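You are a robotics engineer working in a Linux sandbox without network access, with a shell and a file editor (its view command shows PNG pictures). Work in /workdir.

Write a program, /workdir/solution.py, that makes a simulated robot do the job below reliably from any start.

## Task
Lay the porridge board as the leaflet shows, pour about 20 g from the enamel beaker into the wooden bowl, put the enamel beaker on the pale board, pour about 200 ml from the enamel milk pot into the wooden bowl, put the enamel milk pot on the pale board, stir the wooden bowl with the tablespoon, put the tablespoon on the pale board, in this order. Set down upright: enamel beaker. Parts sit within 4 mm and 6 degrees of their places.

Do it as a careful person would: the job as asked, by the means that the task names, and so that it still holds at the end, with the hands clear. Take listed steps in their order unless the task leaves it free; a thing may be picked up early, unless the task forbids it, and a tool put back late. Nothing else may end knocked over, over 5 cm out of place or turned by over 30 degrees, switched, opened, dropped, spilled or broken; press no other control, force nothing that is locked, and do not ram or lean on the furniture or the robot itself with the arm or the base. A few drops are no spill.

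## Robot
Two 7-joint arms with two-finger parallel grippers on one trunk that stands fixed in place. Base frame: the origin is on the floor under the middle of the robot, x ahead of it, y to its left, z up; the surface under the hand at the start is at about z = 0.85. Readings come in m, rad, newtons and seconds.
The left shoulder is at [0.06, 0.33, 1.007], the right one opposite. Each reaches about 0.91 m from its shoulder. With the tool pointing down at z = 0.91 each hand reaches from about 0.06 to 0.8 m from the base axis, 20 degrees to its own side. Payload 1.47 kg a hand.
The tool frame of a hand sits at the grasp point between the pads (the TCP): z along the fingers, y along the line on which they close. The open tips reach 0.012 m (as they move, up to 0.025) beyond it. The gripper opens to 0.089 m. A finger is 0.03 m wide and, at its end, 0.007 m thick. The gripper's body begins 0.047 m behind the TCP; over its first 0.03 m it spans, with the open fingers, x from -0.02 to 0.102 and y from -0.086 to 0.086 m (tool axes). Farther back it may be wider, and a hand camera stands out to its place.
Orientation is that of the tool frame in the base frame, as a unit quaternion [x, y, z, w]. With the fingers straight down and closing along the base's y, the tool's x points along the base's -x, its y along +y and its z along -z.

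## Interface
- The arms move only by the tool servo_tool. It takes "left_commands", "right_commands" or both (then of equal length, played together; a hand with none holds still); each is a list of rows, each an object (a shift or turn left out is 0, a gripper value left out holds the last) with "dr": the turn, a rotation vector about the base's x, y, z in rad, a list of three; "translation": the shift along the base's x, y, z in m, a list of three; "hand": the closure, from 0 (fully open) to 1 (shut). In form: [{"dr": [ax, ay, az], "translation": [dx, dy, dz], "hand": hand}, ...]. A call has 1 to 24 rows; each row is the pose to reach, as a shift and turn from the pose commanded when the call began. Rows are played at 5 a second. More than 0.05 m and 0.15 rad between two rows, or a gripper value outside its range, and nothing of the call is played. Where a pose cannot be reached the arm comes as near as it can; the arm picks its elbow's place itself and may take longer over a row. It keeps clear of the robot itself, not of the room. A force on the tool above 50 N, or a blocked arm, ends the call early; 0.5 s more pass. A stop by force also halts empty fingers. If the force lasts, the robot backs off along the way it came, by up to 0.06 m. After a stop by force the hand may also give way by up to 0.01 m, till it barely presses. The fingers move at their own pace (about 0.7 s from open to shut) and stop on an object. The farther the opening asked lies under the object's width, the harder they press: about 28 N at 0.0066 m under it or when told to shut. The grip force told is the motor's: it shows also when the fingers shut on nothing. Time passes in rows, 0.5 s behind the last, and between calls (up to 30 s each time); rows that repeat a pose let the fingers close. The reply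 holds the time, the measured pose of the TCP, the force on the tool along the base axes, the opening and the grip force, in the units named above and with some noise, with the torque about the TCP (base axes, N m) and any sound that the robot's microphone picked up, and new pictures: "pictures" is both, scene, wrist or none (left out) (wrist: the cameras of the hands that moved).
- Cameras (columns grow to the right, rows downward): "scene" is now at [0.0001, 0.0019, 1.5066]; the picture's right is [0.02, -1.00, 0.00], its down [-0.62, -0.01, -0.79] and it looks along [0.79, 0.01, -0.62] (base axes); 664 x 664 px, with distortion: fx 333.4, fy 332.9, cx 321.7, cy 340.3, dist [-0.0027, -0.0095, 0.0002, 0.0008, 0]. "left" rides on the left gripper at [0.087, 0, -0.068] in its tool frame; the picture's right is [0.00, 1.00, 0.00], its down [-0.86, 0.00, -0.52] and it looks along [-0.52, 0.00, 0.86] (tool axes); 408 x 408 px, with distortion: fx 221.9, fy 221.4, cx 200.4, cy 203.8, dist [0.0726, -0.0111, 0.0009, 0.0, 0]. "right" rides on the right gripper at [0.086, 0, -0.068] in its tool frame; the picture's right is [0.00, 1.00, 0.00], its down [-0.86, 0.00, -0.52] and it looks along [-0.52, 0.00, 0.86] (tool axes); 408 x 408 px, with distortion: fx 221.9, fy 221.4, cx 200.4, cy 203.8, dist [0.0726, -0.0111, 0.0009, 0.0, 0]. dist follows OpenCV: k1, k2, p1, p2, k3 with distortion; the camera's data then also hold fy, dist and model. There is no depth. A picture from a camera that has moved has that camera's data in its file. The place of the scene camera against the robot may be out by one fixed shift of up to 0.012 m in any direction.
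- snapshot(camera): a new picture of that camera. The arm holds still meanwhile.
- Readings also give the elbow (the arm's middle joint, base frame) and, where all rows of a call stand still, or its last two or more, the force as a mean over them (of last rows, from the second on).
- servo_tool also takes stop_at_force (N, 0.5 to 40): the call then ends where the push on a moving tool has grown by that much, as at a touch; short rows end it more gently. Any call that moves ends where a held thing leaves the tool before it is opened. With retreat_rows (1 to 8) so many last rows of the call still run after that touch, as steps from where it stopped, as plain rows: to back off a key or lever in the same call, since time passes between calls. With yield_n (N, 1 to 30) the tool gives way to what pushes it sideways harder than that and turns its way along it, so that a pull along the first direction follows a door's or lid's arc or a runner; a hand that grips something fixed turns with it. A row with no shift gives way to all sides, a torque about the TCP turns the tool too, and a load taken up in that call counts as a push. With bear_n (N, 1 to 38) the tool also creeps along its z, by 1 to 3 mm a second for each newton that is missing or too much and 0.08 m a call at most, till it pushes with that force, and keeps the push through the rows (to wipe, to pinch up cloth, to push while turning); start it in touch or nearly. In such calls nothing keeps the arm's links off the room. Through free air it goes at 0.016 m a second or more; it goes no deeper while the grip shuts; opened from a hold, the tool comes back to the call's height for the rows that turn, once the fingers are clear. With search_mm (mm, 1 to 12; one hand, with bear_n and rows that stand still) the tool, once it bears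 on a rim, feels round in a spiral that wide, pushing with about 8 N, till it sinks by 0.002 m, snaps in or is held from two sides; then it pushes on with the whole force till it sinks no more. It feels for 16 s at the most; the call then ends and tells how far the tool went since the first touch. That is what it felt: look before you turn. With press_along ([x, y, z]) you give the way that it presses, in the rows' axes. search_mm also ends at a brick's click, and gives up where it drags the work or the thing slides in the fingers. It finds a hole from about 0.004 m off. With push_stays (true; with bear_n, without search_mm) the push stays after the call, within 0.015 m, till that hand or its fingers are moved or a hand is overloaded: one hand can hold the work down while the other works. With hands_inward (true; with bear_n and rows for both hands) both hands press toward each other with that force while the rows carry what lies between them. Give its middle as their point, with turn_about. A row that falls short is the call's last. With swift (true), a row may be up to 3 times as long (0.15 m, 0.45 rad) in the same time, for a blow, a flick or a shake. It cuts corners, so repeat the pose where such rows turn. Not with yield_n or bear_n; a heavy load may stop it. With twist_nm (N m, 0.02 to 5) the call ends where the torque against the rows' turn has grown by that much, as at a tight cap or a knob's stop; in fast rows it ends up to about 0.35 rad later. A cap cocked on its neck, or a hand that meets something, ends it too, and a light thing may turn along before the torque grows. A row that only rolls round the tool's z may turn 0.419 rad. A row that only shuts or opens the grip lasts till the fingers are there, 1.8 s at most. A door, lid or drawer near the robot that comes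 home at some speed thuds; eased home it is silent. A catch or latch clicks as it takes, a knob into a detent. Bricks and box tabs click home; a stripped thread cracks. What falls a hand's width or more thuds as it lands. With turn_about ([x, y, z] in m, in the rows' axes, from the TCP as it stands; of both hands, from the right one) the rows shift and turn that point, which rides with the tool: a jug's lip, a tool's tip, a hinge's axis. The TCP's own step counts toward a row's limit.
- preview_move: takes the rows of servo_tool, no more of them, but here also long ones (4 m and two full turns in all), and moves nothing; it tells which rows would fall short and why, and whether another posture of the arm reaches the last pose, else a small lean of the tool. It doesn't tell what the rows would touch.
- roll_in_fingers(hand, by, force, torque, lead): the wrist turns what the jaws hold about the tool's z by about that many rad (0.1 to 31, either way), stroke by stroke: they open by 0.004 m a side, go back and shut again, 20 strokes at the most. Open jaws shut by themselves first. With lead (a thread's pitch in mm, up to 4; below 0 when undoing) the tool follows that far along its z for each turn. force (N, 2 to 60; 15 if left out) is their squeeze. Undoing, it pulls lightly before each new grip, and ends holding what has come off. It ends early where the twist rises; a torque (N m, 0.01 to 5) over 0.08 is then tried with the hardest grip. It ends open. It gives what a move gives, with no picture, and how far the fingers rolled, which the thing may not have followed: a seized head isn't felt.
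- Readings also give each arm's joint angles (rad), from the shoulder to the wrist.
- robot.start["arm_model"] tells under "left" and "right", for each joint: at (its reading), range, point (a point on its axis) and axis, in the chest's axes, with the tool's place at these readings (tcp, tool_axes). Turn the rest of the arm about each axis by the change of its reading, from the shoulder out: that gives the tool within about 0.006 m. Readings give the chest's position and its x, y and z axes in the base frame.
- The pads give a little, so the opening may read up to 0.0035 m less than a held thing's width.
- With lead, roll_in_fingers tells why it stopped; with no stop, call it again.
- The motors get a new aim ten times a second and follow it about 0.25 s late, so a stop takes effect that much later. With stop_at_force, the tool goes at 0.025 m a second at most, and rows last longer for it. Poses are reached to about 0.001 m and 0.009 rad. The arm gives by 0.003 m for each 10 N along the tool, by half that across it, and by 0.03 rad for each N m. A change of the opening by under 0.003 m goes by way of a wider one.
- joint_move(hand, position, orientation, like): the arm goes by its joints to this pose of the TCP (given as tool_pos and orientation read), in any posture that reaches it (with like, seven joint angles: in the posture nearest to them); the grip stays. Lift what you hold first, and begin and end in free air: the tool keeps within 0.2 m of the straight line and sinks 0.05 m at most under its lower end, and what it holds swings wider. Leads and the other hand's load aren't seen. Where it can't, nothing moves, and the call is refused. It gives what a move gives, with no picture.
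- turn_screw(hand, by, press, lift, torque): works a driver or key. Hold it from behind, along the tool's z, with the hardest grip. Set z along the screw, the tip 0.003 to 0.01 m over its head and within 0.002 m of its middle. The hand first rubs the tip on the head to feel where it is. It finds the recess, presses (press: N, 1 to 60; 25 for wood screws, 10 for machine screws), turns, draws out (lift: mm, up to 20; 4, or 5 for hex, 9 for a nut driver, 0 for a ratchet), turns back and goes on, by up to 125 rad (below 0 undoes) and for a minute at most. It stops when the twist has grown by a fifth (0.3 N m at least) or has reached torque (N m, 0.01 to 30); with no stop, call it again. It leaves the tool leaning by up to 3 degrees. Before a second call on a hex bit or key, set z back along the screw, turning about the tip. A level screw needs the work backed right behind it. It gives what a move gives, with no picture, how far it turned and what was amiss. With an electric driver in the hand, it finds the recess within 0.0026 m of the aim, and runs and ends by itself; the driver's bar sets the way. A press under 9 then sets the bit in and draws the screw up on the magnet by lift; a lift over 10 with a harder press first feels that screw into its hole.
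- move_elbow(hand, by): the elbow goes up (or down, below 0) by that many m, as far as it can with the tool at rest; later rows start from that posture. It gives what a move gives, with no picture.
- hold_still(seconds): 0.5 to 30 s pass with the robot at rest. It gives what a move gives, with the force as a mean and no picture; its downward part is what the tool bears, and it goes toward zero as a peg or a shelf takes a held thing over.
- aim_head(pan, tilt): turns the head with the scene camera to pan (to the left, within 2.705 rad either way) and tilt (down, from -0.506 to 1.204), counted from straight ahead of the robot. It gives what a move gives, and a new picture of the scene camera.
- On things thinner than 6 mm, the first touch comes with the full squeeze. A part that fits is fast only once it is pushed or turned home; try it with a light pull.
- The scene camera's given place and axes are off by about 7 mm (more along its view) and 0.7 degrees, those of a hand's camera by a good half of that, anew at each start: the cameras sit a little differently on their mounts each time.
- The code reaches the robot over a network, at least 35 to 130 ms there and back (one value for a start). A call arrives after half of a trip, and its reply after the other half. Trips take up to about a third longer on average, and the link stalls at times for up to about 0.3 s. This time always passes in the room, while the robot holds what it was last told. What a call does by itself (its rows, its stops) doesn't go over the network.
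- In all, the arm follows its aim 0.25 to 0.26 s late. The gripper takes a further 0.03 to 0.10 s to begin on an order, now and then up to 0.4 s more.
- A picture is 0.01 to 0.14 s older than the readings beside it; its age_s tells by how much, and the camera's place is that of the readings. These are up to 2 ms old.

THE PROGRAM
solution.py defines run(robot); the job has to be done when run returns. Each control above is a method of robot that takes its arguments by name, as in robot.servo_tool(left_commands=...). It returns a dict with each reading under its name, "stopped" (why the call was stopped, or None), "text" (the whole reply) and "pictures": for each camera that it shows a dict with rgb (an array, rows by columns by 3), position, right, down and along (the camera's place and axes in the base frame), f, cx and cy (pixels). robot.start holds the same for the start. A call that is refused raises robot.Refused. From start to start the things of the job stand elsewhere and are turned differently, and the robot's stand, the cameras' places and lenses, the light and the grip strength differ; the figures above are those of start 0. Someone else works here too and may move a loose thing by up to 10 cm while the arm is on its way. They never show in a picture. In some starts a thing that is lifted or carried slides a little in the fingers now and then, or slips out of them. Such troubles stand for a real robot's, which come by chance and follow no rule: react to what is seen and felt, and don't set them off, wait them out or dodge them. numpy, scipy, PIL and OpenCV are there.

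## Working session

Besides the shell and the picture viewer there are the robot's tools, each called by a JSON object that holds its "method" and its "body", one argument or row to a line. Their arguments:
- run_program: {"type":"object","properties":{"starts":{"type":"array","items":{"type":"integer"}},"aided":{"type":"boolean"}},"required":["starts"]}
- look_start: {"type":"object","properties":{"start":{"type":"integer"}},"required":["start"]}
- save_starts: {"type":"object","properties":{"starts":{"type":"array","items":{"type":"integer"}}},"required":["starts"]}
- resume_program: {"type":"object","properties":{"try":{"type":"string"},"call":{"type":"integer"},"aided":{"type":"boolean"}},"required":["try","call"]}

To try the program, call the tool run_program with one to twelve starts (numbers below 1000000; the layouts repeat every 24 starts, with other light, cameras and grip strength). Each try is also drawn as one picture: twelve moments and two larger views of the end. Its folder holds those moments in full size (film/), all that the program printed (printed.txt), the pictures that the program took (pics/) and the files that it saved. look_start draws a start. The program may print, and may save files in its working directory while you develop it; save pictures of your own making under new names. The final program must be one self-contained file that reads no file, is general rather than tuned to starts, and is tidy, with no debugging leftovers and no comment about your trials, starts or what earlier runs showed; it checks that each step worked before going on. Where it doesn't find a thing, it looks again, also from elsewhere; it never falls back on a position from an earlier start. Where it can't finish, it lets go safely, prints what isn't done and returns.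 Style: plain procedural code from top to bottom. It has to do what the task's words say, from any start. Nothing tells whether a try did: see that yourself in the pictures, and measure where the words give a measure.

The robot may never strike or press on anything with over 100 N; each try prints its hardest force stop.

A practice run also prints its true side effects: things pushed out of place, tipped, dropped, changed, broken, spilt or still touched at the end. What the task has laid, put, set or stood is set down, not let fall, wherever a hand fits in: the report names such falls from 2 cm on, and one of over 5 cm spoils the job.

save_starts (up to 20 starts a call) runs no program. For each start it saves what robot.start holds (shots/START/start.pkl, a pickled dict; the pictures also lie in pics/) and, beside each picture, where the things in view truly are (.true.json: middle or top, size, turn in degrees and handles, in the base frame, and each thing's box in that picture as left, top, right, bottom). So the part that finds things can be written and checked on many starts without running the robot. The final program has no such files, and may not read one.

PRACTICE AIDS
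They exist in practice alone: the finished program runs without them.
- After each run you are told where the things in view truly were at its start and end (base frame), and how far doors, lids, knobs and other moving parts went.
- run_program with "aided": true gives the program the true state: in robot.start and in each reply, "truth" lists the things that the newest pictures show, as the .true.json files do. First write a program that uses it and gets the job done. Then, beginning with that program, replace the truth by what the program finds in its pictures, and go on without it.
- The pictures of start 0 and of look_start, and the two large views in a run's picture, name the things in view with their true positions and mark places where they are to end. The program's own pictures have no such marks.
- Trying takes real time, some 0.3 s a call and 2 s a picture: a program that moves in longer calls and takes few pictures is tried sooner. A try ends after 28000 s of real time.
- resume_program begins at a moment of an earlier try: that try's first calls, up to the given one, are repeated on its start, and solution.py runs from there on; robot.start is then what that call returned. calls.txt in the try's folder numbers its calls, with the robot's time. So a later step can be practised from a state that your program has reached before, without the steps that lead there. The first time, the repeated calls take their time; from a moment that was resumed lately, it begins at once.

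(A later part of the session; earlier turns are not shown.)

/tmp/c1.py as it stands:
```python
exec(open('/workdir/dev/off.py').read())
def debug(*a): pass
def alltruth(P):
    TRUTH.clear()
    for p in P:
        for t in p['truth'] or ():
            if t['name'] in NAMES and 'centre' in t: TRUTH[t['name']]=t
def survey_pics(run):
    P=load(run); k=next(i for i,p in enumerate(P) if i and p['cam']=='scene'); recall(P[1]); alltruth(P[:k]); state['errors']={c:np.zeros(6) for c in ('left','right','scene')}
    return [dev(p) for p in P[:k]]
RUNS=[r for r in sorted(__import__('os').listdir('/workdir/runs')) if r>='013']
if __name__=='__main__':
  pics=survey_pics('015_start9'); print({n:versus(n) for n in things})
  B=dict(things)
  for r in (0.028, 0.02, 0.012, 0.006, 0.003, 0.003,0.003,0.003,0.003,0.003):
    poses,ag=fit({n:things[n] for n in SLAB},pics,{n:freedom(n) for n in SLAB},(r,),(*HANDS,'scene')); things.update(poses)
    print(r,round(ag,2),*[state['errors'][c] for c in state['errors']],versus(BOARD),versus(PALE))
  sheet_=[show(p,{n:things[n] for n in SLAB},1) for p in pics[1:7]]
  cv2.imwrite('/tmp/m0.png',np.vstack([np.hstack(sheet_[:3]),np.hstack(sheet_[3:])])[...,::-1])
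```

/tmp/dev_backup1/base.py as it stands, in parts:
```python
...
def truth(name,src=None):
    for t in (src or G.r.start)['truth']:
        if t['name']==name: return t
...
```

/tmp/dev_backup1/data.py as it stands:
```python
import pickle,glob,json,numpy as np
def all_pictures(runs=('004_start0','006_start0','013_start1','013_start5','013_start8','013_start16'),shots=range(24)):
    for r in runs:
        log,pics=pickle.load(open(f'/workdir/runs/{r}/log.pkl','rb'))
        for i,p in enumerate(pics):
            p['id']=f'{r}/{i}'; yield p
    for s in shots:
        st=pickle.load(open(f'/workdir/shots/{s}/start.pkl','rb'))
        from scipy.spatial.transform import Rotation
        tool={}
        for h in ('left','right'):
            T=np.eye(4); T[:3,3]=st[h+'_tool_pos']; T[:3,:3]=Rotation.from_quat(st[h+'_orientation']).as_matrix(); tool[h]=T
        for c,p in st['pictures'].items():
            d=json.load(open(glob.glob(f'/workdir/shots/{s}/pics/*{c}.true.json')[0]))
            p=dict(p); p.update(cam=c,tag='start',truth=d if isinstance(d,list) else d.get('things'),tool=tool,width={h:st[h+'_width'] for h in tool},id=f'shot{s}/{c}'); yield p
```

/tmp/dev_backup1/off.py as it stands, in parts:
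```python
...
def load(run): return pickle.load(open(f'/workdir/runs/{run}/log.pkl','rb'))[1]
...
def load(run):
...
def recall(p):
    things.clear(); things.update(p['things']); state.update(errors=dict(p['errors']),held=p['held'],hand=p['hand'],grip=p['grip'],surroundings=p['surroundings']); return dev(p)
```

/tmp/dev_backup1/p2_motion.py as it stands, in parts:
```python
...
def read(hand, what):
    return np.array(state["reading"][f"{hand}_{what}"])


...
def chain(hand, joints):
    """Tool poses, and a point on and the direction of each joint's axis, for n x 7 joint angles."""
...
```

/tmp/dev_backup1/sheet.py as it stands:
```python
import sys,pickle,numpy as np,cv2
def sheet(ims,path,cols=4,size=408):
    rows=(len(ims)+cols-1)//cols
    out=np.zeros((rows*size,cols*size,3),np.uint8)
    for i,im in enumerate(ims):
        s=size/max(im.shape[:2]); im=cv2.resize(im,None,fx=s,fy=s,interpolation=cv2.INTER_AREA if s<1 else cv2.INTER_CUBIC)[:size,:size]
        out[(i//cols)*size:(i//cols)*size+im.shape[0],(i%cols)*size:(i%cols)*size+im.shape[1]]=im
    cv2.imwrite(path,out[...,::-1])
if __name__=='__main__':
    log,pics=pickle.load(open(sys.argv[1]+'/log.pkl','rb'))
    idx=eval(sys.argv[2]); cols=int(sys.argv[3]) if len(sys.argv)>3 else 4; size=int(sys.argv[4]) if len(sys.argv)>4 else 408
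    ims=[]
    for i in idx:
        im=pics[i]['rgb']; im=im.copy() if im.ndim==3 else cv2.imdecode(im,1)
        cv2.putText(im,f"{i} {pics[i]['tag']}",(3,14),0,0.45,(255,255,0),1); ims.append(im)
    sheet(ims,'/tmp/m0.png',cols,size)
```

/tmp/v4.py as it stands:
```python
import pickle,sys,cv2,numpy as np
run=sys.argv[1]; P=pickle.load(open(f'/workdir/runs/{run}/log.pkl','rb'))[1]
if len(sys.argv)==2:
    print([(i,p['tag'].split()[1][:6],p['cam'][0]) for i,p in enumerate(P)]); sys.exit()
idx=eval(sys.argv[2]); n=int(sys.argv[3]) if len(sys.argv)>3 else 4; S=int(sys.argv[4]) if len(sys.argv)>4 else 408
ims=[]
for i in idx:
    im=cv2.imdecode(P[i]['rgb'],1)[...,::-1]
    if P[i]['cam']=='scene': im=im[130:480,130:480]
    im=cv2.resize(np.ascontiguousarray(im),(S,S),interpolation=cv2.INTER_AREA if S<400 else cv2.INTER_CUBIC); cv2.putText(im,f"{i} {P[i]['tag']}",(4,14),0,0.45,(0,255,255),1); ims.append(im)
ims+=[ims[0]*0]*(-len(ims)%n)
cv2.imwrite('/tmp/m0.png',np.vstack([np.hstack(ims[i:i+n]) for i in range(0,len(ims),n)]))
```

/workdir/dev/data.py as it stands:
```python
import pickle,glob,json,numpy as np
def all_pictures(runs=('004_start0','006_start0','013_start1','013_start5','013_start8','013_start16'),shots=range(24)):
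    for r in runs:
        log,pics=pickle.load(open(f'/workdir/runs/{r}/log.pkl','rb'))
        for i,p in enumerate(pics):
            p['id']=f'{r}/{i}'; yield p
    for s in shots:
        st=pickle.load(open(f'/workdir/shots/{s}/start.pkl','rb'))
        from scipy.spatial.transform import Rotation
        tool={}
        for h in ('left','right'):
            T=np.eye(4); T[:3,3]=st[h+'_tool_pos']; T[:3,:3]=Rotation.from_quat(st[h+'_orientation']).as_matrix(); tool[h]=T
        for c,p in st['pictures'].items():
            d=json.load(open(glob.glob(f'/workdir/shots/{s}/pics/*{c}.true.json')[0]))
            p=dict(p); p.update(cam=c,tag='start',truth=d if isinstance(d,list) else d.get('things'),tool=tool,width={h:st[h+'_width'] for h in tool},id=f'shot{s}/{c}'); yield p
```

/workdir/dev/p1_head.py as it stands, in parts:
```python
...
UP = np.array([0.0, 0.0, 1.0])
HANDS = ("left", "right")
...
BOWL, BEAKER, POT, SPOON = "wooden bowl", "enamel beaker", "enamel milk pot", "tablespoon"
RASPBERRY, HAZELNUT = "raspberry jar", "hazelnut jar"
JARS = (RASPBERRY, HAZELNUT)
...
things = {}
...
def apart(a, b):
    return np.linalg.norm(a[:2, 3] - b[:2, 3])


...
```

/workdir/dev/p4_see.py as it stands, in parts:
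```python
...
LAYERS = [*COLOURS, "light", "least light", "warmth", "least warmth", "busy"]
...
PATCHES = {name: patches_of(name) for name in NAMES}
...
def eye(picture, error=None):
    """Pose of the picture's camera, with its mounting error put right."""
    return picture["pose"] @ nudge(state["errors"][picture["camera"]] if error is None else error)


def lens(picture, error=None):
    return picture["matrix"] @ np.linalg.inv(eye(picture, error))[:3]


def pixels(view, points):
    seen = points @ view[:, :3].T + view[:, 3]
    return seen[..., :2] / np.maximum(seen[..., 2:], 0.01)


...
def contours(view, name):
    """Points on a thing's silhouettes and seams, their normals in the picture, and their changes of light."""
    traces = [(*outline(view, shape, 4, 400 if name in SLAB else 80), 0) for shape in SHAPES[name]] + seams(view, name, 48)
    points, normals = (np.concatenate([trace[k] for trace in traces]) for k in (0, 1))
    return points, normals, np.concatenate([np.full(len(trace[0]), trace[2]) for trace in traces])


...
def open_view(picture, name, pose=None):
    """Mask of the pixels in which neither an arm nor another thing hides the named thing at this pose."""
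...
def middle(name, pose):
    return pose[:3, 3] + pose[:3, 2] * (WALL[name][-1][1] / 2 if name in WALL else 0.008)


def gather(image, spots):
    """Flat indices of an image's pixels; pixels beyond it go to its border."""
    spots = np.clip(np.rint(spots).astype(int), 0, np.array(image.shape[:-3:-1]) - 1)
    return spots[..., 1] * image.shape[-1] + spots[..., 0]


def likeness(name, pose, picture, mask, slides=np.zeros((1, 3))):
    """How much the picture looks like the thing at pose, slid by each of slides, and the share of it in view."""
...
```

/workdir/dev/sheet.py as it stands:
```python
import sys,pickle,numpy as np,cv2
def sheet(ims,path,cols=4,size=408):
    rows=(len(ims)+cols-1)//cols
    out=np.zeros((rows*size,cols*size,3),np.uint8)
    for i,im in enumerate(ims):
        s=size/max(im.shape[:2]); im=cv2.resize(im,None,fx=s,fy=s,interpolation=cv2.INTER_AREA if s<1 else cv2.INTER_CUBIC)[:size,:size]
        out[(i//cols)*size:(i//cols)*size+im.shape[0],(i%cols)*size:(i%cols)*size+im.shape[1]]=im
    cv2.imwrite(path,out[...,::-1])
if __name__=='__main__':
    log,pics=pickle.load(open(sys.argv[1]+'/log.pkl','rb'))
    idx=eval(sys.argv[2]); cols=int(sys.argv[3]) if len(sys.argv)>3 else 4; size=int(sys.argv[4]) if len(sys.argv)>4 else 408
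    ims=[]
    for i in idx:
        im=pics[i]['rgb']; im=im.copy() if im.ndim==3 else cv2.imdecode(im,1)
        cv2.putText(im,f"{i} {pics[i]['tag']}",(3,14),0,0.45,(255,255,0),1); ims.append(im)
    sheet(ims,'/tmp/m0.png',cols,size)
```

```bash
cd /workdir; sed -i "s/k=next(i for i,p in enumerate(P) if i and p\['cam'\]=='scene')/k=next((i for i,p in enumerate(P) if i and p['cam']=='scene'),len(P)); k=min(k,13)/" /tmp/c1.py; for r in 013_start1 014_start0; do python3 /tmp/v4.py $r | cut -c1-400; done
export OMP_NUM_THREADS=1 OPENBLAS_NUM_THREADS=1; (python3 /tmp/c2.py "RUNS[::2]" 1 > /tmp/a.txt 2>&1 & python3 /tmp/c2.py "RUNS[1::2]" 2 > /tmp/b.txt 2>&1; wait); cat /tmp/a.txt /tmp/b.txt
```

```text
[(0, 'find_b', 's'), (1, 'look', 'l'), (2, 'look', 'l'), (3, 'look', 'l'), (4, 'look', 'l'), (5, 'look', 'l'), (6, 'look', 'l'), (7, 'look', 'r'), (8, 'look', 'r'), (9, 'look', 'r'), (10, 'look', 'r'), (11, 'look', 'r'), (12, 'look', 'r'), (13, 'keep_t', 's'), (14, 'look', 'l'), (15, 'grasp', 'l'), (16, 'look', 'l'), (17, 'grasp', 'l'), (18, 'check_', 'l'), (19, 'keep_t', 's'), (20, 'check_', 'l')
Traceback (most recent call last):
  File "/tmp/c2.py", line 16, in <module>
    pics=survey_pics(run); B=dict(things); P0=[p['pose'].copy() for p in pics]; ref=None
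  File "<string>", line 9, in survey_pics
  File "<string>", line 55, in recall
KeyError: 'things'
Traceback (most recent call last):
  File "/tmp/c2.py", line 16, in <module>
    pics=survey_pics(run); B=dict(things); P0=[p['pose'].copy() for p in pics]; ref=None
  File "<string>", line 9, in survey_pics
IndexError: list index out of rangeTraceback (most recent call last):
  File "/tmp/v4.py", line 4, in <module>
    print([(i,p['tag'].split()[1][:6],p['cam'][0]) for i,p in enumerate(P)]); sys.exit()
              ~~~~~~~~~~~~~~~~^^^
IndexError: list index out of range
```

```bash
cd /workdir; sed -i "s/if r>='013'/if r>='014'/" /tmp/c1.py
export OMP_NUM_THREADS=1 OPENBLAS_NUM_THREADS=1; (python3 /tmp/c2.py "RUNS[::2]" 1 > /tmp/a.txt 2>&1 & python3 /tmp/c2.py "RUNS[1::2]" 2 > /tmp/b.txt 2>&1; wait); cat /tmp/a.txt /tmp/b.txt
```

```text
014_start0 0 0.86 [0.97 0.96 0.71]  [-7.8 -7.9 -0  [ 0.2 -2.4 -0  [0.5 0.2 0.5]  [ 0.4 -0.4  0  [-0.1  1.3  0 0.0/0.0 0.0/0.0 0.0/0.0 2s
     [-0.  3.  2.  3. -2. -4.] [ -2.   1. -10.   1.   5. -11.] [-6. -2.  5.  5. -3. -6.]
014_start0 1 0.86 [0.96 0.96 0.71]  [ 24.4 -32.    [-1.1  0.   0  [ 1.7 -0.6  0  [ 0.4 -0.4  0  [-0.1  1.4  0 2.7/3.1 0.0/0.2 0.1/0.3 2s
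014_start0 2 0.86 [0.97 0.96 0.71]  [-29.5 -22.6   [ 4.  -1.1 -0  [8.9 4.1 0.5]  [ 0.4 -0.4  0  [-0.1  1.4  0 1.1/1.1 0.0/0.1 0.0/0.1 2s
014_start0 3 0.86 [0.97 0.96 0.72]  [-13.8 -22.9   [-0.3 -4.4  0  [ 2.4 -3.5  0  [ 0.4 -0.4  0  [-0.1  1.3  0 1.5/1.8 0.1/0.2 0.0/0.0 2s
014_start23 0 0.92 [0.96 0.9  0.95]  [-4.8  5.6 -0  [ 0.7 -0.9 -0  [-4.8 -3.4  0  [-0.2 -0.5 -0  [0.2 0.6 0.5] 0.0/0.0 0.0/0.0 0.0/0.0 2s
     [-1.  2. -2. 10. -1. -6.] [-2.  4.  0. -3. -1. -0.] [  3.  -4.  -5.   0.   4. -10.]
014_start23 1 0.92 [0.95 0.9  0.95]  [-7.1 11.5 -0  [-3.1 -2.  -0  [-6.8 -9.5  0  [-0.2 -0.5 -0  [0.2 0.6 0.5] 3.0/3.3 0.0/0.1 0.0/0.1 2s
014_start23 2 0.86 [0.87 0.83 0.9 ]  [ 10.5 -38.1   [ 0.  -4.6  0  [ -2.6 -17.9   [-0.3 -0.5  0  [ -0.4 -12.7  3.9/3.8 0.3/0.7 0.2/0.7 2s
014_start23 3 0.92 [0.95 0.89 0.95]  [19.6  1.7  0  [1.1 0.2 0. ]  [-3.2  3.5  0  [-0.2 -0.5 -0  [0.2 0.6 0.5] 1.2/1.1 0.0/0.0 0.0/0.0 2s
015_start13 0 0.96 [0.96 0.96 0.96]  [-24.  -17.1   [ 0.  -1.1  0  [ 1.7 -1.9  0  [-0.2 -0.2  0  [0.5 0.6 0.5] 0.0/0.0 0.0/0.0 0.0/0.0 2s
     [-0.  0. -0. -6. -1.  4.] [ 0.  1.  3. -0. -0. -9.] [ -2.  -8.  -9.  10. -11.  -1.]
015_start13 1 0.96 [0.95 0.96 0.96]  [-45.3  -9.    [ 0.2 -2.5 -0  [ 1.1 -1.5  0  [-0.2 -0.2  0  [0.5 0.6 0.5] 3.0/3.7 0.1/0.3 0.0/0.1 2s
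015_start13 2 0.96 [0.96 0.96 0.96]  [-20.7 -32.6   [ 5.8 -0.6 -0  [ 6.6 -4.7  0  [-0.2 -0.2  0  [0.5 0.6 0.5] 8.1/9.5 0.1/0.3 0.0/0.0 2s
015_start13 3 0.96 [0.96 0.96 0.96]  [-27.1 -18.9   [ 6.4 -2.9 -0  [ 7.6 -2.2  0  [-0.2 -0.2  0  [0.5 0.6 0.5] 2.1/2.4 0.0/0.0 0.0/0.1 2s
015_start2 0 0.92 [0.89 0.92 0.92]  [ 10.3 -14.1   [ 0.8  1.9 -0  [-6.6  2.2  0  [0.2 1.  0. ]  [-0.3  2.   0 0.0/0.0 0.0/0.0 0.0/0.0 2s
     [ 1. -4. -1.  2.  0.  0.] [-3.  3. -5.  2.  4. -3.] [ -9.   6. -10.  -1.  -6.  12.]
015_start2 1 0.92 [0.88 0.92 0.92]  [ 8.3 -0.3 -0  [ 1.8 -1.8 -0  [-3.   2.2  0  [0.2 1.  0. ]  [-0.3  2.   0 4.1/5.0 0.0/0.1 0.0/0.1 2s
015_start2 2 0.92 [0.89 0.92 0.93]  [ 21.3 -24.6   [-0.2  3.4  0  [-6.2  1.7  0  [0.2 1.  0. ]  [-0.3  1.9  0 2.9/3.1 0.0/0.0 0.1/0.2 2s
015_start2 3 0.92 [0.89 0.92 0.92]  [ 10.1 -15.2   [ 8.1 -3.2  0  [2.8 0.2 0.5]  [0.2 1.  0. ]  [-0.3  2.   0 2.7/3.6 0.0/0.1 0.0/0.1 2s
015_start5 0 0.90 [0.91 0.91 0.87]  [3.9 5.5 0. ]  [-4.1 -1.   0  [-3.2 -6.1  0  [-0.1 -1.5 -0  [ 0.6 -0.2  0 0.0/0.0 0.0/0.0 0.0/0.0 2s
     [-2. -4.  6.  4. -5.  4.] [ 4. -0. -3. -9. -2. -4.] [ 0.  2. -1. -2.  9.  5.]
015_start5 1 0.89 [0.92 0.92 0.87]  [-21.9  24.2   [-6.4 -1.3 -0  [ -3.5 -12.7   [-0.1 -1.5 -0  [ 0.6 -0.2  0 4.1/4.6 0.0/0.1 0.1/0.3 2s
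015_start5 2 0.89 [0.91 0.91 0.87]  [-10.6  10.    [-0.1 -7.5  0  [-1.  -3.6  0  [-0.1 -1.5 -0  [ 0.6 -0.2  0 2.5/2.9 0.0/0.0 0.0/0.1 2s
015_start5 3 0.90 [0.91 0.92 0.87]  [-7.4 -7.4 -0  [-3.4 -3.4 -0  [-0.6 -0.6  0  [-0.1 -1.6 -0  [ 0.6 -0.2  0 2.2/2.5 0.0/0.1 0.1/0.3 2s
015_start9 0 0.95 [0.96 0.94 0.95]  [-24.6 -11.1   [-2.1  0.9 -0  [-4.3  2.9  0  [ 0.8 -1.2  0  [-0.1  0.1  0 0.0/0.0 0.0/0.0 0.0/0.0 2s
     [ 3. -4. -1. -0. -4. -1.] [ 1.  2. -4.  5. 17. -0.] [-5. -7.  3. 13. -4.  0.]
015_start9 1 0.94 [0.96 0.94 0.95]  [-35.9 -17.8   [-0.9  3.7 -0  [-3.2  2.8  0  [ 0.8 -1.2  0  [-0.1  0.1  0 1.3/1.7 0.0/0.1 0.0/0.1 1s
015_start9 2 0.95 [0.98 0.94 0.95]  [-10.4  -8.9   [-2.4  0.6  0  [-1.7  5.6  0  [ 0.8 -1.2  0  [-0.1  0.1  0 2.3/2.6 0.0/0.1 0.1/0.3 2s
015_start9 3 0.94 [0.97 0.94 0.95]  [ -9.8 -30.1   [-4.3  5.9 -0  [-12.9   1.7   [ 0.8 -1.2  0  [-0.1  0.1  0 0.4/0.4 0.1/0.5 0.0/0.1 2s
014_start1 0 0.88 [0.9  0.92 0.84]  [ 5.1 12.3 -0  [ 1.1 -3.7 -0  [ 1.3 -4.6  0  [-0.3 -0.1  0  [-0.5  0.8  0 0.0/0.0 0.0/0.0 0.0/0.0 2s
     [-3.  6. -3. -0. -0. -8.] [ 3.  3.  6. -3.  2. -0.] [ 10.   0. -11.  -3.   4.   3.]
014_start1 1 0.88 [0.9  0.91 0.84]  [14.6  3.  -0  [-5.4 -4.  -0  [ 4.1 -8.1  0  [-0.3 -0.1  0  [-0.5  0.8  0 2.3/2.3 0.0/0.1 0.0/0.2 2s
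014_start1 2 0.88 [0.89 0.92 0.84]  [-26.5  25.3   [-1.  -1.2  0  [ 0.5 -6.6  0  [-0.3 -0.1  0  [-0.5  0.7  0 4.1/4.6 0.1/0.3 0.0/0.2 2s
014_start1 3 0.88 [0.87 0.91 0.84]  [28.3  8.2 -0  [ 0.3  1.7 -0  [-3.4 -2.7  0  [-0.3 -0.1  0  [-0.5  0.8  0 8.2/9.2 0.1/0.2 0.0/0.1 2s
014_start5 0 0.90 [0.92 0.91 0.89]  [4.  5.5 0. ]  [-4. -1.  0.]  [-4.7 -3.5  0  [-0.2 -0.9 -0  [0.2 1.  0.5] 0.0/0.0 0.0/0.0 0.0/0.0 2s
     [-2. -3.  6.  6. -5.  2.] [ 4. -0. -3. -8. -2. -6.] [ 0.  2. -1. -2.  8.  4.]
014_start5 1 0.89 [0.91 0.91 0.89]  [25.6 -3.4  0  [-7.9 -0.9  0  [-5.6 -9.1  0  [-0.2 -0.9 -0  [0.2 1.  0.5] 6.5/6.9 0.1/0.2 0.0/0.1 2s
014_start5 2 0.89 [0.91 0.91 0.89]  [12.4 -0.1  0  [-2.1 -4.1  0  [-8.  -8.7  0  [-0.2 -0.9 -0  [0.2 1.  0.5] 2.9/3.4 0.0/0.1 0.1/0.2 2s
014_start5 3 0.90 [0.89 0.91 0.89]  [12.4  1.8  0  [ 2.9 -6.2  0  [-1.2 -2.6  0  [-0.2 -0.9 -0  [0.2 1.  0.5] 3.1/3.4 0.1/0.3 0.1/0.3 2s
015_start16 0 0.94 [0.96 0.93 0.96]  [-13.1   4.6   [-2.6 -3.4 -0  [-0.4 -2.9  0  [ 0.1 -0.7 -0  [-0.2  0.4  0 0.0/0.0 0.0/0.0 0.0/0.0 2s
     [ 0.  3. -3.  0. -3. -5.] [-0. -7.  2. -2. 12. -2.] [ 1. -6.  6.  3.  7.  7.]
015_start16 1 0.93 [0.96 0.93 0.96]  [-18.   12.2   [ 2.  -6.3  0  [ 8.4 -6.   0  [ 0.1 -0.7 -0  [-0.2  0.4  0 1.5/1.7 0.0/0.1 0.0/0.1 2s
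015_start16 2 0.94 [0.96 0.93 0.96]  [13.5  4.1  0  [ 2.5 -9.4  0  [ 6.7 -6.5  0  [ 0.1 -0.6 -0  [-0.2  0.4  0 0.9/1.2 0.0/0.1 0.1/0.2 2s
015_start16 3 0.93 [0.96 0.93 0.96]  [-4.7  1.6  0  [ -0.2 -10.4   [  4.5 -12.7   [ 0.1 -0.6 -0  [-0.2  0.4  0 0.6/0.7 0.1/0.3 0.1/0.2 2s
015_start21 0 0.93 [0.94 0.93 0.93]  [10.8 -4.4 -0  [-2.7  0.6 -0  [-5.7 -2.4  0  [-0.8  1.3 -0  [-0.6  1.8  0 0.0/0.0 0.0/0.0 0.0/0.0 2s
     [ 1.  1. -6.  4. -3.  5.] [ 3. -1.  3.  3.  4.  0.] [  2.   3. -32.  -6.  -1. -10.]
015_start21 1 0.92 [0.94 0.93 0.93]  [41.3 13.7  0  [-4.2  3.2  0  [-3.   3.2  0  [-0.8  1.3 -0  [-0.6  1.8  0 4.7/4.8 0.1/0.2 0.0/0.1 2s
015_start21 2 0.92 [0.93 0.93 0.93]  [-2.2 13.5  0  [-3.7  1.5  0  [-5.9  1.   0  [-0.8  1.3 -0  [-0.6  1.8  0 4.8/5.0 0.1/0.2 0.1/0.2 2s
015_start21 3 0.93 [0.92 0.93 0.93]  [28.3 16.7 -0  [ 0.3  0.7 -0  [ 0.2 -0.7  0  [-0.8  1.3 -0  [-0.6  1.8  0 10.5/11.1 0.0/0.1 0.1/0.3 2s
015_start8 0 0.93 [0.94 0.95 0.9 ]  [-10.2  10.6   [-2.2 -1.4 -0  [-1.  -4.3  0  [-0.4 -0.7  0  [-0.2 -0.   0 0.0/0.0 0.0/0.0 0.0/0.0 2s
     [-3.  1.  9. 10. -5.  7.] [ 2.  1.  1. -1.  1.  2.] [ 8. -4. -0.  5.  5. -3.]
015_start8 1 0.93 [0.93 0.95 0.9 ]  [-31.    2.8   [-3.  -5.2 -0  [-0.5 -1.8  0  [-0.4 -0.7  0  [-0.2 -0.   0 3.6/4.2 0.0/0.1 0.1/0.2 3s
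015_start8 2 0.92 [0.9  0.95 0.9 ]  [-12.8  -3.3   [-1.3 -0.8 -0  [-0.8 -5.8  0  [-0.4 -0.7  0  [-0.2 -0.1  0 6.9/7.8 0.0/0.1 0.1/0.2 2s
015_start8 3 0.93 [0.94 0.95 0.9 ]  [-27.8  -0.5   [ 0.2 -6.   0  [ 1.2 -4.2  0  [-0.4 -0.7  0  [-0.2 -0.1  0 3.8/3.9 0.0/0.1 0.3/0.7 2s
```

```bash
cd /workdir; cat > /tmp/c3.py <<'E'
exec(open('/tmp/c1.py').read().split("if __name__")[0])
import collections
def colours(name, pose, picture, mask):
    view, place = lens(picture) @ pose, (eye(picture)[:3, 3] - pose[:3, 3]) @ pose[:3, :3]
    out=[]
    for colour, _, points, facing in PATCHES[name][:2]:
        index = gather(mask, pixels(view, points[((place - points) * facing).sum(1) > 0.2 * np.linalg.norm(place - points, axis=1)]))
        m=(picture["layers"][LAYERS.index(colour)].ravel()[index] / 255)[mask.ravel()[index] > 0]
        out.append((len(m),m.sum()))
    return out
S=collections.defaultdict(list)
for run in eval(sys.argv[1]):
    P=load(run)
    if run.endswith('9'): continue
    for i,p in enumerate(P):
        if i<13 or not(p['cam']=='scene' or 'look' == p['tag'].split()[1]) or not p['truth'] or (run=='015_start5' and i>60) or (run=='015_start21' and i>90): continue
        pic=recall(p); T=truth(p); tl={t['name']:t.get('tilt',0) for t in p['truth']}
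        for n in (POT,BOWL,BEAKER,*JARS):
            if n==p['held'] or n not in things: continue
            if n in T and (lens(pic)@np.append(middle(n,T[n]),1))[2]>0.05:
                pose=T[n] if tl[n]<3 else things[n]
                if tl[n]>=3 and apart(pose,T[n])>0.04: continue
                m=open_view(pic,n,pose); sc,sh=likeness(n,pose,pic,m)
                if sh[0]>0.8: S[n,p['cam'][0]=='s','true'].append((colours(n,pose,pic,m),sc[0],run,i))
            if (n==POT and run=='015_start21') or (n==RASPBERRY and run=='015_start5' and i>46):
                pose=things[n]; m=open_view(pic,n,pose); sc,sh=likeness(n,pose,pic,m)
                if sh[0]>0.8 and (lens(pic)@np.append(middle(n,pose),1))[2]>0.05: S[n,p['cam'][0]=='s','false'].append((colours(n,pose,pic,m),sc[0],run,i))
for k,v in sorted(S.items()):
    print(k,len(v),'score',np.round(np.percentile([e[1] for e in v],[0,5,25,50,100]),2))
    for j in range(len(v[0][0])):
        a=np.array([e[0][j] for e in v]); ok=a[:,0]>=3
        if ok.any():
            r=a[ok,1]/a[ok,0]; print('     patch',j,'shown %.2f'%ok.mean(),np.round(np.percentile(r,[0,2,5,25,50,100]),2),[ (v[q][2][4:],v[q][3]) for q in np.flatnonzero(ok)[np.argsort(r)[:3]]])
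E
python3 /tmp/c3.py RUNS
```

```text
('enamel beaker', False, 'true') 102 score [0.65 0.76 0.96 0.98 1.  ]
     patch 0 shown 0.50 [0.   0.02 0.07 0.81 1.   1.  ] [('start23', 72), ('start16', 155), ('start13', 229)]
('enamel beaker', True, 'true') 160 score [0.41 0.55 0.73 0.81 0.94]
     patch 0 shown 1.00 [0.34 0.35 0.38 0.47 0.97 1.  ] [('start16', 138), ('start16', 137), ('start16', 145)]
('enamel milk pot', False, 'false') 21 score [0.3  0.39 0.44 0.46 0.68]
     patch 0 shown 1.00 [0.21 0.25 0.3  0.4  0.43 0.83] [('start21', 15), ('start21', 89), ('start21', 69)]
('enamel milk pot', False, 'true') 80 score [0.72 0.77 0.81 0.86 0.99]
     patch 0 shown 1.00 [0.41 0.55 0.64 0.76 0.89 1.  ] [('start16', 140), ('start2', 159), ('start16', 139)]
     patch 1 shown 0.26 [0.25 0.28 0.33 0.36 0.6  1.  ] [('start16', 141), ('start2', 221), ('start2', 217)]
('enamel milk pot', True, 'false') 13 score [0.3  0.3  0.32 0.34 0.36]
     patch 0 shown 1.00 [0.29 0.31 0.33 0.37 0.41 0.48] [('start21', 13), ('start21', 87), ('start21', 82)]
     patch 1 shown 1.00 [0. 0. 0. 0. 0. 0.] [('start21', 13), ('start21', 23), ('start21', 25)]
('enamel milk pot', True, 'true') 213 score [0.7  0.74 0.77 0.83 0.93]
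     patch 0 shown 1.00 [0.48 0.49 0.51 0.61 0.68 0.91] [('start16', 178), ('start16', 176), ('start16', 157)]
     patch 1 shown 1.00 [0.39 0.6  0.62 0.83 0.94 1.  ] [('start23', 64), ('start2', 204), ('start2', 186)]
('hazelnut jar', False, 'true') 142 score [0.41 0.59 0.81 0.89 1.  ]
     patch 0 shown 1.00 [0.28 0.43 0.46 0.79 0.92 1.  ] [('start8', 48), ('start23', 59), ('start16', 139)]
     patch 1 shown 0.77 [0.   0.11 0.29 0.8  0.92 1.  ] [('start1', 99), ('start16', 140), ('start16', 139)]
('hazelnut jar', True, 'true') 175 score [0.15 0.77 0.84 0.97 0.99]
     patch 0 shown 1.00 [0.   0.65 0.68 0.76 0.94 1.  ] [('start2', 22), ('start0', 78), ('start8', 34)]
     patch 1 shown 1.00 [0.03 0.63 0.64 0.98 1.   1.  ] [('start2', 22), ('start1', 83), ('start1', 45)]
('raspberry jar', False, 'false') 12 score [0.3  0.3  0.51 0.59 0.79]
     patch 0 shown 1.00 [0.38 0.38 0.38 0.39 0.42 0.55] [('start5', 53), ('start5', 55), ('start5', 60)]
     patch 1 shown 0.25 [0. 0. 0. 0. 0. 0.] [('start5', 47), ('start5', 52), ('start5', 53)]
('raspberry jar', False, 'true') 137 score [0.65 0.77 0.89 0.95 1.  ]
     patch 0 shown 1.00 [0.3  0.48 0.69 1.   1.   1.  ] [('start13', 105), ('start13', 115), ('start13', 80)]
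     patch 1 shown 0.77 [0.18 0.24 0.45 0.72 0.87 1.  ] [('start23', 59), ('start1', 71), ('start16', 141)]
('raspberry jar', True, 'false') 2 score [0.31 0.31 0.32 0.32 0.32]
     patch 0 shown 1.00 [0.38 0.38 0.38 0.38 0.38 0.38] [('start5', 57), ('start5', 50)]
     patch 1 shown 1.00 [0.   0.   0.   0.   0.   0.01] [('start5', 57), ('start5', 50)]
('raspberry jar', True, 'true') 138 score [0.41 0.79 0.85 0.87 0.97]
     patch 0 shown 1.00 [0.25 0.71 0.72 0.95 1.   1.  ] [('start5', 52), ('start5', 50), ('start5', 57)]
     patch 1 shown 1.00 [0.3  0.4  0.58 0.83 0.93 1.  ] [('start21', 87), ('start5', 52), ('start16', 138)]
('wooden bowl', False, 'true') 102 score [0.69 0.84 0.93 0.97 1.  ]
     patch 0 shown 1.00 [0.68 0.82 0.87 0.95 0.99 1.  ] [('start0', 21), ('start0', 22), ('start1', 60)]
('wooden bowl', True, 'true') 204 score [0.69 0.76 0.81 0.86 0.97]
     patch 0 shown 1.00 [0.61 0.65 0.68 0.76 0.89 1.  ] [('start8', 210), ('start8', 204), ('start8', 202)]
```

```bash
cd /workdir; ls runs/015_start5 runs/015_start5/film | head -40; python3 -c "
import cv2,glob
f=sorted(glob.glob('runs/015_start5/film/*'))
im=cv2.imread(f[2]); print(im.shape); cv2.imwrite('/tmp/m0.png',im)"
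```

```text
runs/015_start5:
calls.txt
film
film.png
log.pkl
pics
printed.txt
saves.pkl
solution.py

runs/015_start5/film:
00_0s.png
01_28s.png
02_82s.png
03_125s.png
04_164s.png
05_223s.png
06_285s.png
07_394s.png
08_517s.png
09_614s.png
10_706s.png
11_806s.png
(400, 640, 3)
```

View /tmp/m0.png

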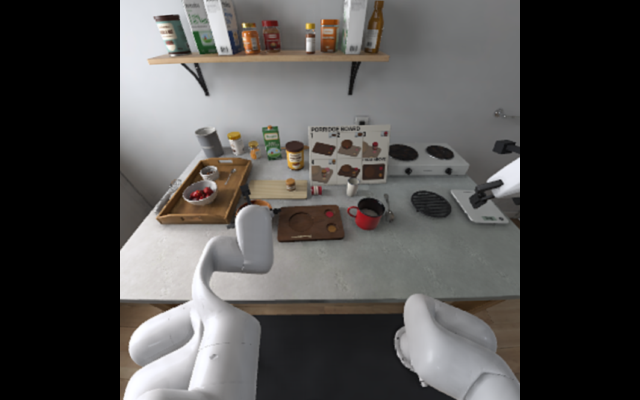

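```bash
cd /workdir; cat > /tmp/c4.py <<'E'
exec(open('/workdir/dev/off.py').read())
import os
def dist(a,b): return np.linalg.norm(a[:,None]-b[None],axis=2).min()
for run in [r for r in sorted(os.listdir('runs')) if r>='014']:
    L=pickle.load(open(f'runs/{run}/log.pkl','rb'))[0]; out=[]
    for n,c,r in L:
        if 'left_joint angles' not in r: continue
        Q={h:chain(h,np.array(r[h+'_joint angles'])[None]) for h in HANDS}
        def pts(h):
            p=Q[h][1][0]; k=[p[0]-0.2*UP,p[0],p[3],p[5],p[6],Q[h][0][0][:3,3]]
            return np.concatenate([np.linspace(a,b,8) for a,b in zip(k,k[1:])])
        a,b=pts('left'),pts('right')
        own=min(dist(pts(h)[24:],pts(h)[:8]) for h in HANDS)
        out.append((dist(a,b),np.hypot(*np.r_[a,b][:,:2].T).min(),own,n))
    out=np.array(out); print(run,[ (round(out[:,j].min(),3),int(out[np.argmin(out[:,j]),3])) for j in range(3)], np.round(np.sort(out[:,0])[:12],2))
E
python3 /tmp/c4.py; cat /tmp/v2.py; for s in 2 8 13 16; do echo $s; grep -A1 "hold enamel milk pot" runs/015_start$s/printed.txt | grep -v "^--" | paste - - | cut -c1-210; done
```

```text
014_start0 [(np.float64(0.285), 269), (np.float64(0.15), 23), (np.float64(0.245), 29)] [0.28 0.28 0.28 0.29 0.29 0.29 0.3  0.3  0.3  0.3  0.3  0.3 ]
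014_start1 [(np.float64(0.275), 308), (np.float64(0.098), 254), (np.float64(0.239), 236)] [0.27 0.27 0.28 0.28 0.29 0.29 0.29 0.29 0.29 0.29 0.3  0.3 ]
014_start23 [(np.float64(0.237), 250), (np.float64(0.101), 162), (np.float64(0.205), 260)] [0.24 0.27 0.27 0.27 0.28 0.28 0.28 0.28 0.28 0.28 0.29 0.29]
014_start5 [(np.float64(0.383), 23), (np.float64(0.138), 23), (np.float64(0.245), 29)] [0.38 0.4  0.48 0.48 0.48 0.48 0.48 0.48 0.48 0.48 0.48 0.48]
015_start13 [(np.float64(0.149), 608), (np.float64(0.048), 613), (np.float64(0.188), 621)] [0.15 0.16 0.19 0.19 0.19 0.19 0.28 0.28 0.31 0.31 0.31 0.32]
015_start16 [(np.float64(0.167), 448), (np.float64(0.035), 457), (np.float64(0.145), 472)] [0.17 0.17 0.17 0.17 0.17 0.19 0.24 0.26 0.27 0.28 0.31 0.32]
015_start2 [(np.float64(0.179), 476), (np.float64(0.037), 473), (np.float64(0.188), 481)] [0.18 0.2  0.2  0.2  0.2  0.21 0.21 0.25 0.26 0.27 0.27 0.27]
015_start21 [(np.float64(0.301), 647), (np.float64(0.068), 158), (np.float64(0.246), 42)] [0.3  0.3  0.3  0.3  0.3  0.3  0.3  0.3  0.3  0.34 0.34 0.35]
015_start5 [(np.float64(0.193), 91), (np.float64(0.034), 91), (np.float64(0.245), 15)] [0.19 0.19 0.2  0.2  0.2  0.24 0.27 0.27 0.29 0.32 0.35 0.38]
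015_start8 [(np.float64(0.177), 491), (np.float64(0.039), 486), (np.float64(0.157), 155)] [0.18 0.2  0.2  0.2  0.2  0.21 0.21 0.23 0.28 0.3  0.31 0.32]
015_start9 [(np.float64(0.269), 173), (np.float64(0.092), 171), (np.float64(0.191), 207)] [0.27 0.28 0.28 0.28 0.28 0.29 0.29 0.29 0.3  0.3  0.33 0.33]
exec(open('/workdir/dev/off.py').read())
import sys
OFF={POT:(0.02,0,0.05),SPOON:(0,0,0.0095),BOWL:(0,0,0.0315),BEAKER:(0,0,0.0425),RASPBERRY:(0,0,.026),HAZELNUT:(0,0,.026)}
for run in sys.argv[1:]:
    P=pickle.load(open(f'/workdir/runs/{run}/log.pkl','rb'))[1]; print(run); first=None
    for i,p in enumerate(P):
        n=p['held']
        if not n: first=None; continue
        if first is None: first=p['grip']; print(' ',n)
        t=[t for t in p['truth'] or () if t['name']==n]
        if not t: continue
        t=t[0]; T=p['tool'][p['hand']]; c=moved(np.linalg.inv(T),[t['centre']])[0]
        print('    ',i,p['tag'],'true-first (tool mm)',np.round(1000*(c-moved(first,[OFF[n]])[0]),1),'tilt true %d by first %.1f'%(t['tilt'],np.degrees(tilt_of(T@first))),'width %.4f'%p['width'][p['hand']])
2
[408 1947|3371] hold enamel milk pot best 0.0 0.0050 0.65 still 0.63	[408 1947|3371]    width 0.0083 | err mm [ 2.9 -4.8  2.2] yaw -152/-156 tilt 6.4/7
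[411 1954|3387] hold enamel milk pot best -6.0 0.0063 0.54 still 0.44	[411 1954|3387]    width 0.0080 | err mm [-1.4 -3.1 -1.8] yaw -153/-157 tilt 5.8/2
[414 1956|3398] hold enamel milk pot best 24.0 0.0063 0.55 still 0.53	[414 1956|3398]    width 0.0080 | err mm [-0.6 -3.4 -2.5] yaw -154/-158 tilt 0.3/8
[435 2100|3862] hold enamel milk pot best 24.0 0.0025 0.49 still 0.47	[435 2100|3862]    width 0.0078 | err mm [-2.2 -2.8 -2.1] yaw -155/-158 tilt 0.3/8
[438 2104|3884] hold enamel milk pot best 6.0 0.0000 0.49 still 0.43	[438 2104|3884]    width 0.0078 | err mm [ 2.8 -3.3 -1.6] yaw -90/-93 tilt 0.2/8
8
[426 1560|2727] hold enamel milk pot best 13.5 0.0112 0.65 still 0.53	[426 1560|2727]    width 0.0089 | err mm [  4.8 -11.2 -15.2] yaw 97/102 tilt 14.7/6
[429 1564|2740] hold enamel milk pot best 4.5 0.0000 0.55 still 0.52	[429 1564|2740]    width 0.0089 | err mm [  8.8  -2.4 -16.5] yaw 133/139 tilt 0.6/12
[450 1709|3214] hold enamel milk pot best 1.5 0.0000 0.54 still 0.54	[450 1709|3214]    width 0.0089 | err mm [  8.5  -2.5 -16.7] yaw 133/139 tilt 0.2/12
[453 1714|3235] hold enamel milk pot best 1.5 0.0000 0.67 still 0.67	[453 1714|3235]    width 0.0089 | err mm [  7.6  -3.6 -16.4] yaw 120/126 tilt 0.1/12
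13
[551 2275|3807] hold enamel milk pot best 12.0 0.0100 0.68 still 0.64	[551 2275|3807]    width 0.0082 | err mm [ 2.2 -0.4  0.3] yaw 94/97 tilt 6.3/6
[554 2280|3821] hold enamel milk pot best 13.5 0.0100 0.65 still 0.59	[554 2280|3821]    width 0.0082 | err mm [2.3 0.1 1. ] yaw 108/110 tilt 0.7/2
[575 2424|4300] hold enamel milk pot best 13.5 0.0100 0.62 still 0.43	[575 2424|4300]    width 0.0085 | err mm [  9.4  -7.7 -11.6] yaw 106/110 tilt 13.5/2
[578 2430|4318] hold enamel milk pot best -1.5 0.0000 0.71 still 0.71	[578 2430|4318]    width 0.0085 | err mm [  5.8  -5.7 -14.9] yaw 92/95 tilt 0.0/12
16
[358 1418|2639] hold enamel milk pot best 0.0 0.0000 0.59 still 0.59	[358 1418|2639]    width 0.0071 | err mm [ 0.8 -0.8  0.2] yaw -120/-122 tilt 7.1/6
[361 1425|2659] hold enamel milk pot best 0.0 0.0000 0.49 still 0.49	[361 1425|2659]    width 0.0071 | err mm [ 0.4 -1.5  0.5] yaw -180/178 tilt 0.8/1
[382 1568|3115] hold enamel milk pot best 0.0 0.0000 0.42 still 0.42	[382 1568|3115]    width 0.0071 | err mm [ 0.  -1.2  1.1] yaw 180/178 tilt 0.1/1
[385 1574|3133] hold enamel milk pot best 0.0 0.0000 0.52 still 0.52	[385 1574|3133]    width 0.0071 | err mm [ 1.1 -0.2  0.6] yaw -90/-92 tilt 0.3/1
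```

```bash
cd /workdir; cat > /tmp/c5.py <<'E'
exec(open('/workdir/dev/off.py').read())
rows=[]
for run in ('015_start2','015_start8','015_start13','015_start16'):
    P=load(run); I=[i for i,p in enumerate(P) if p['held']==POT and p['cam']!='scene']; print(run,[(i,P[i]['tag']) for i in I])
    ims=[]
    for i in I[:4]+I[-1:]:
        pic=recall(P[i]); g=P[I[0]]['grip']
        im=np.clip(pic['rgb']*1.5,0,255).astype(np.uint8); v=lens(pic)@P[i]['tool']['left']@g
        for u,w in pixels(v,contours(v,POT)[0])[::2]: cv2.circle(im,(int(round(u)),int(round(w))),1,(0,255,0),-1)
        ims.append(cv2.resize(im,(330,330),interpolation=cv2.INTER_AREA))
    rows.append(np.hstack(ims))
cv2.imwrite('/tmp/m0.png',np.vstack(rows)[...,::-1])
E
python3 /tmp/c5.py
```

```text
015_start2 [(161, '406 note_looks'), (162, '408 check_hold'), (164, '411 check_hold'), (166, '414 check_hold'), (168, '421 pour_milk'), (169, '426 pour_milk'), (170, '431 pour_milk'), (171, '435 check_hold'), (173, '438 check_hold')]
015_start8 [(171, '424 note_looks'), (172, '426 check_hold'), (174, '429 check_hold'), (176, '436 pour_milk'), (177, '441 pour_milk'), (178, '446 pour_milk'), (179, '450 check_hold'), (181, '453 check_hold')]
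015_start13 [(217, '549 note_looks'), (218, '551 check_hold'), (220, '554 check_hold'), (222, '561 pour_milk'), (223, '566 pour_milk'), (224, '571 pour_milk'), (225, '575 check_hold'), (227, '578 check_hold')]
015_start16 [(143, '356 note_looks'), (144, '358 check_hold'), (146, '361 check_hold'), (148, '368 pour_milk'), (149, '373 pour_milk'), (150, '378 pour_milk'), (151, '382 check_hold'), (153, '385 check_hold')]
```

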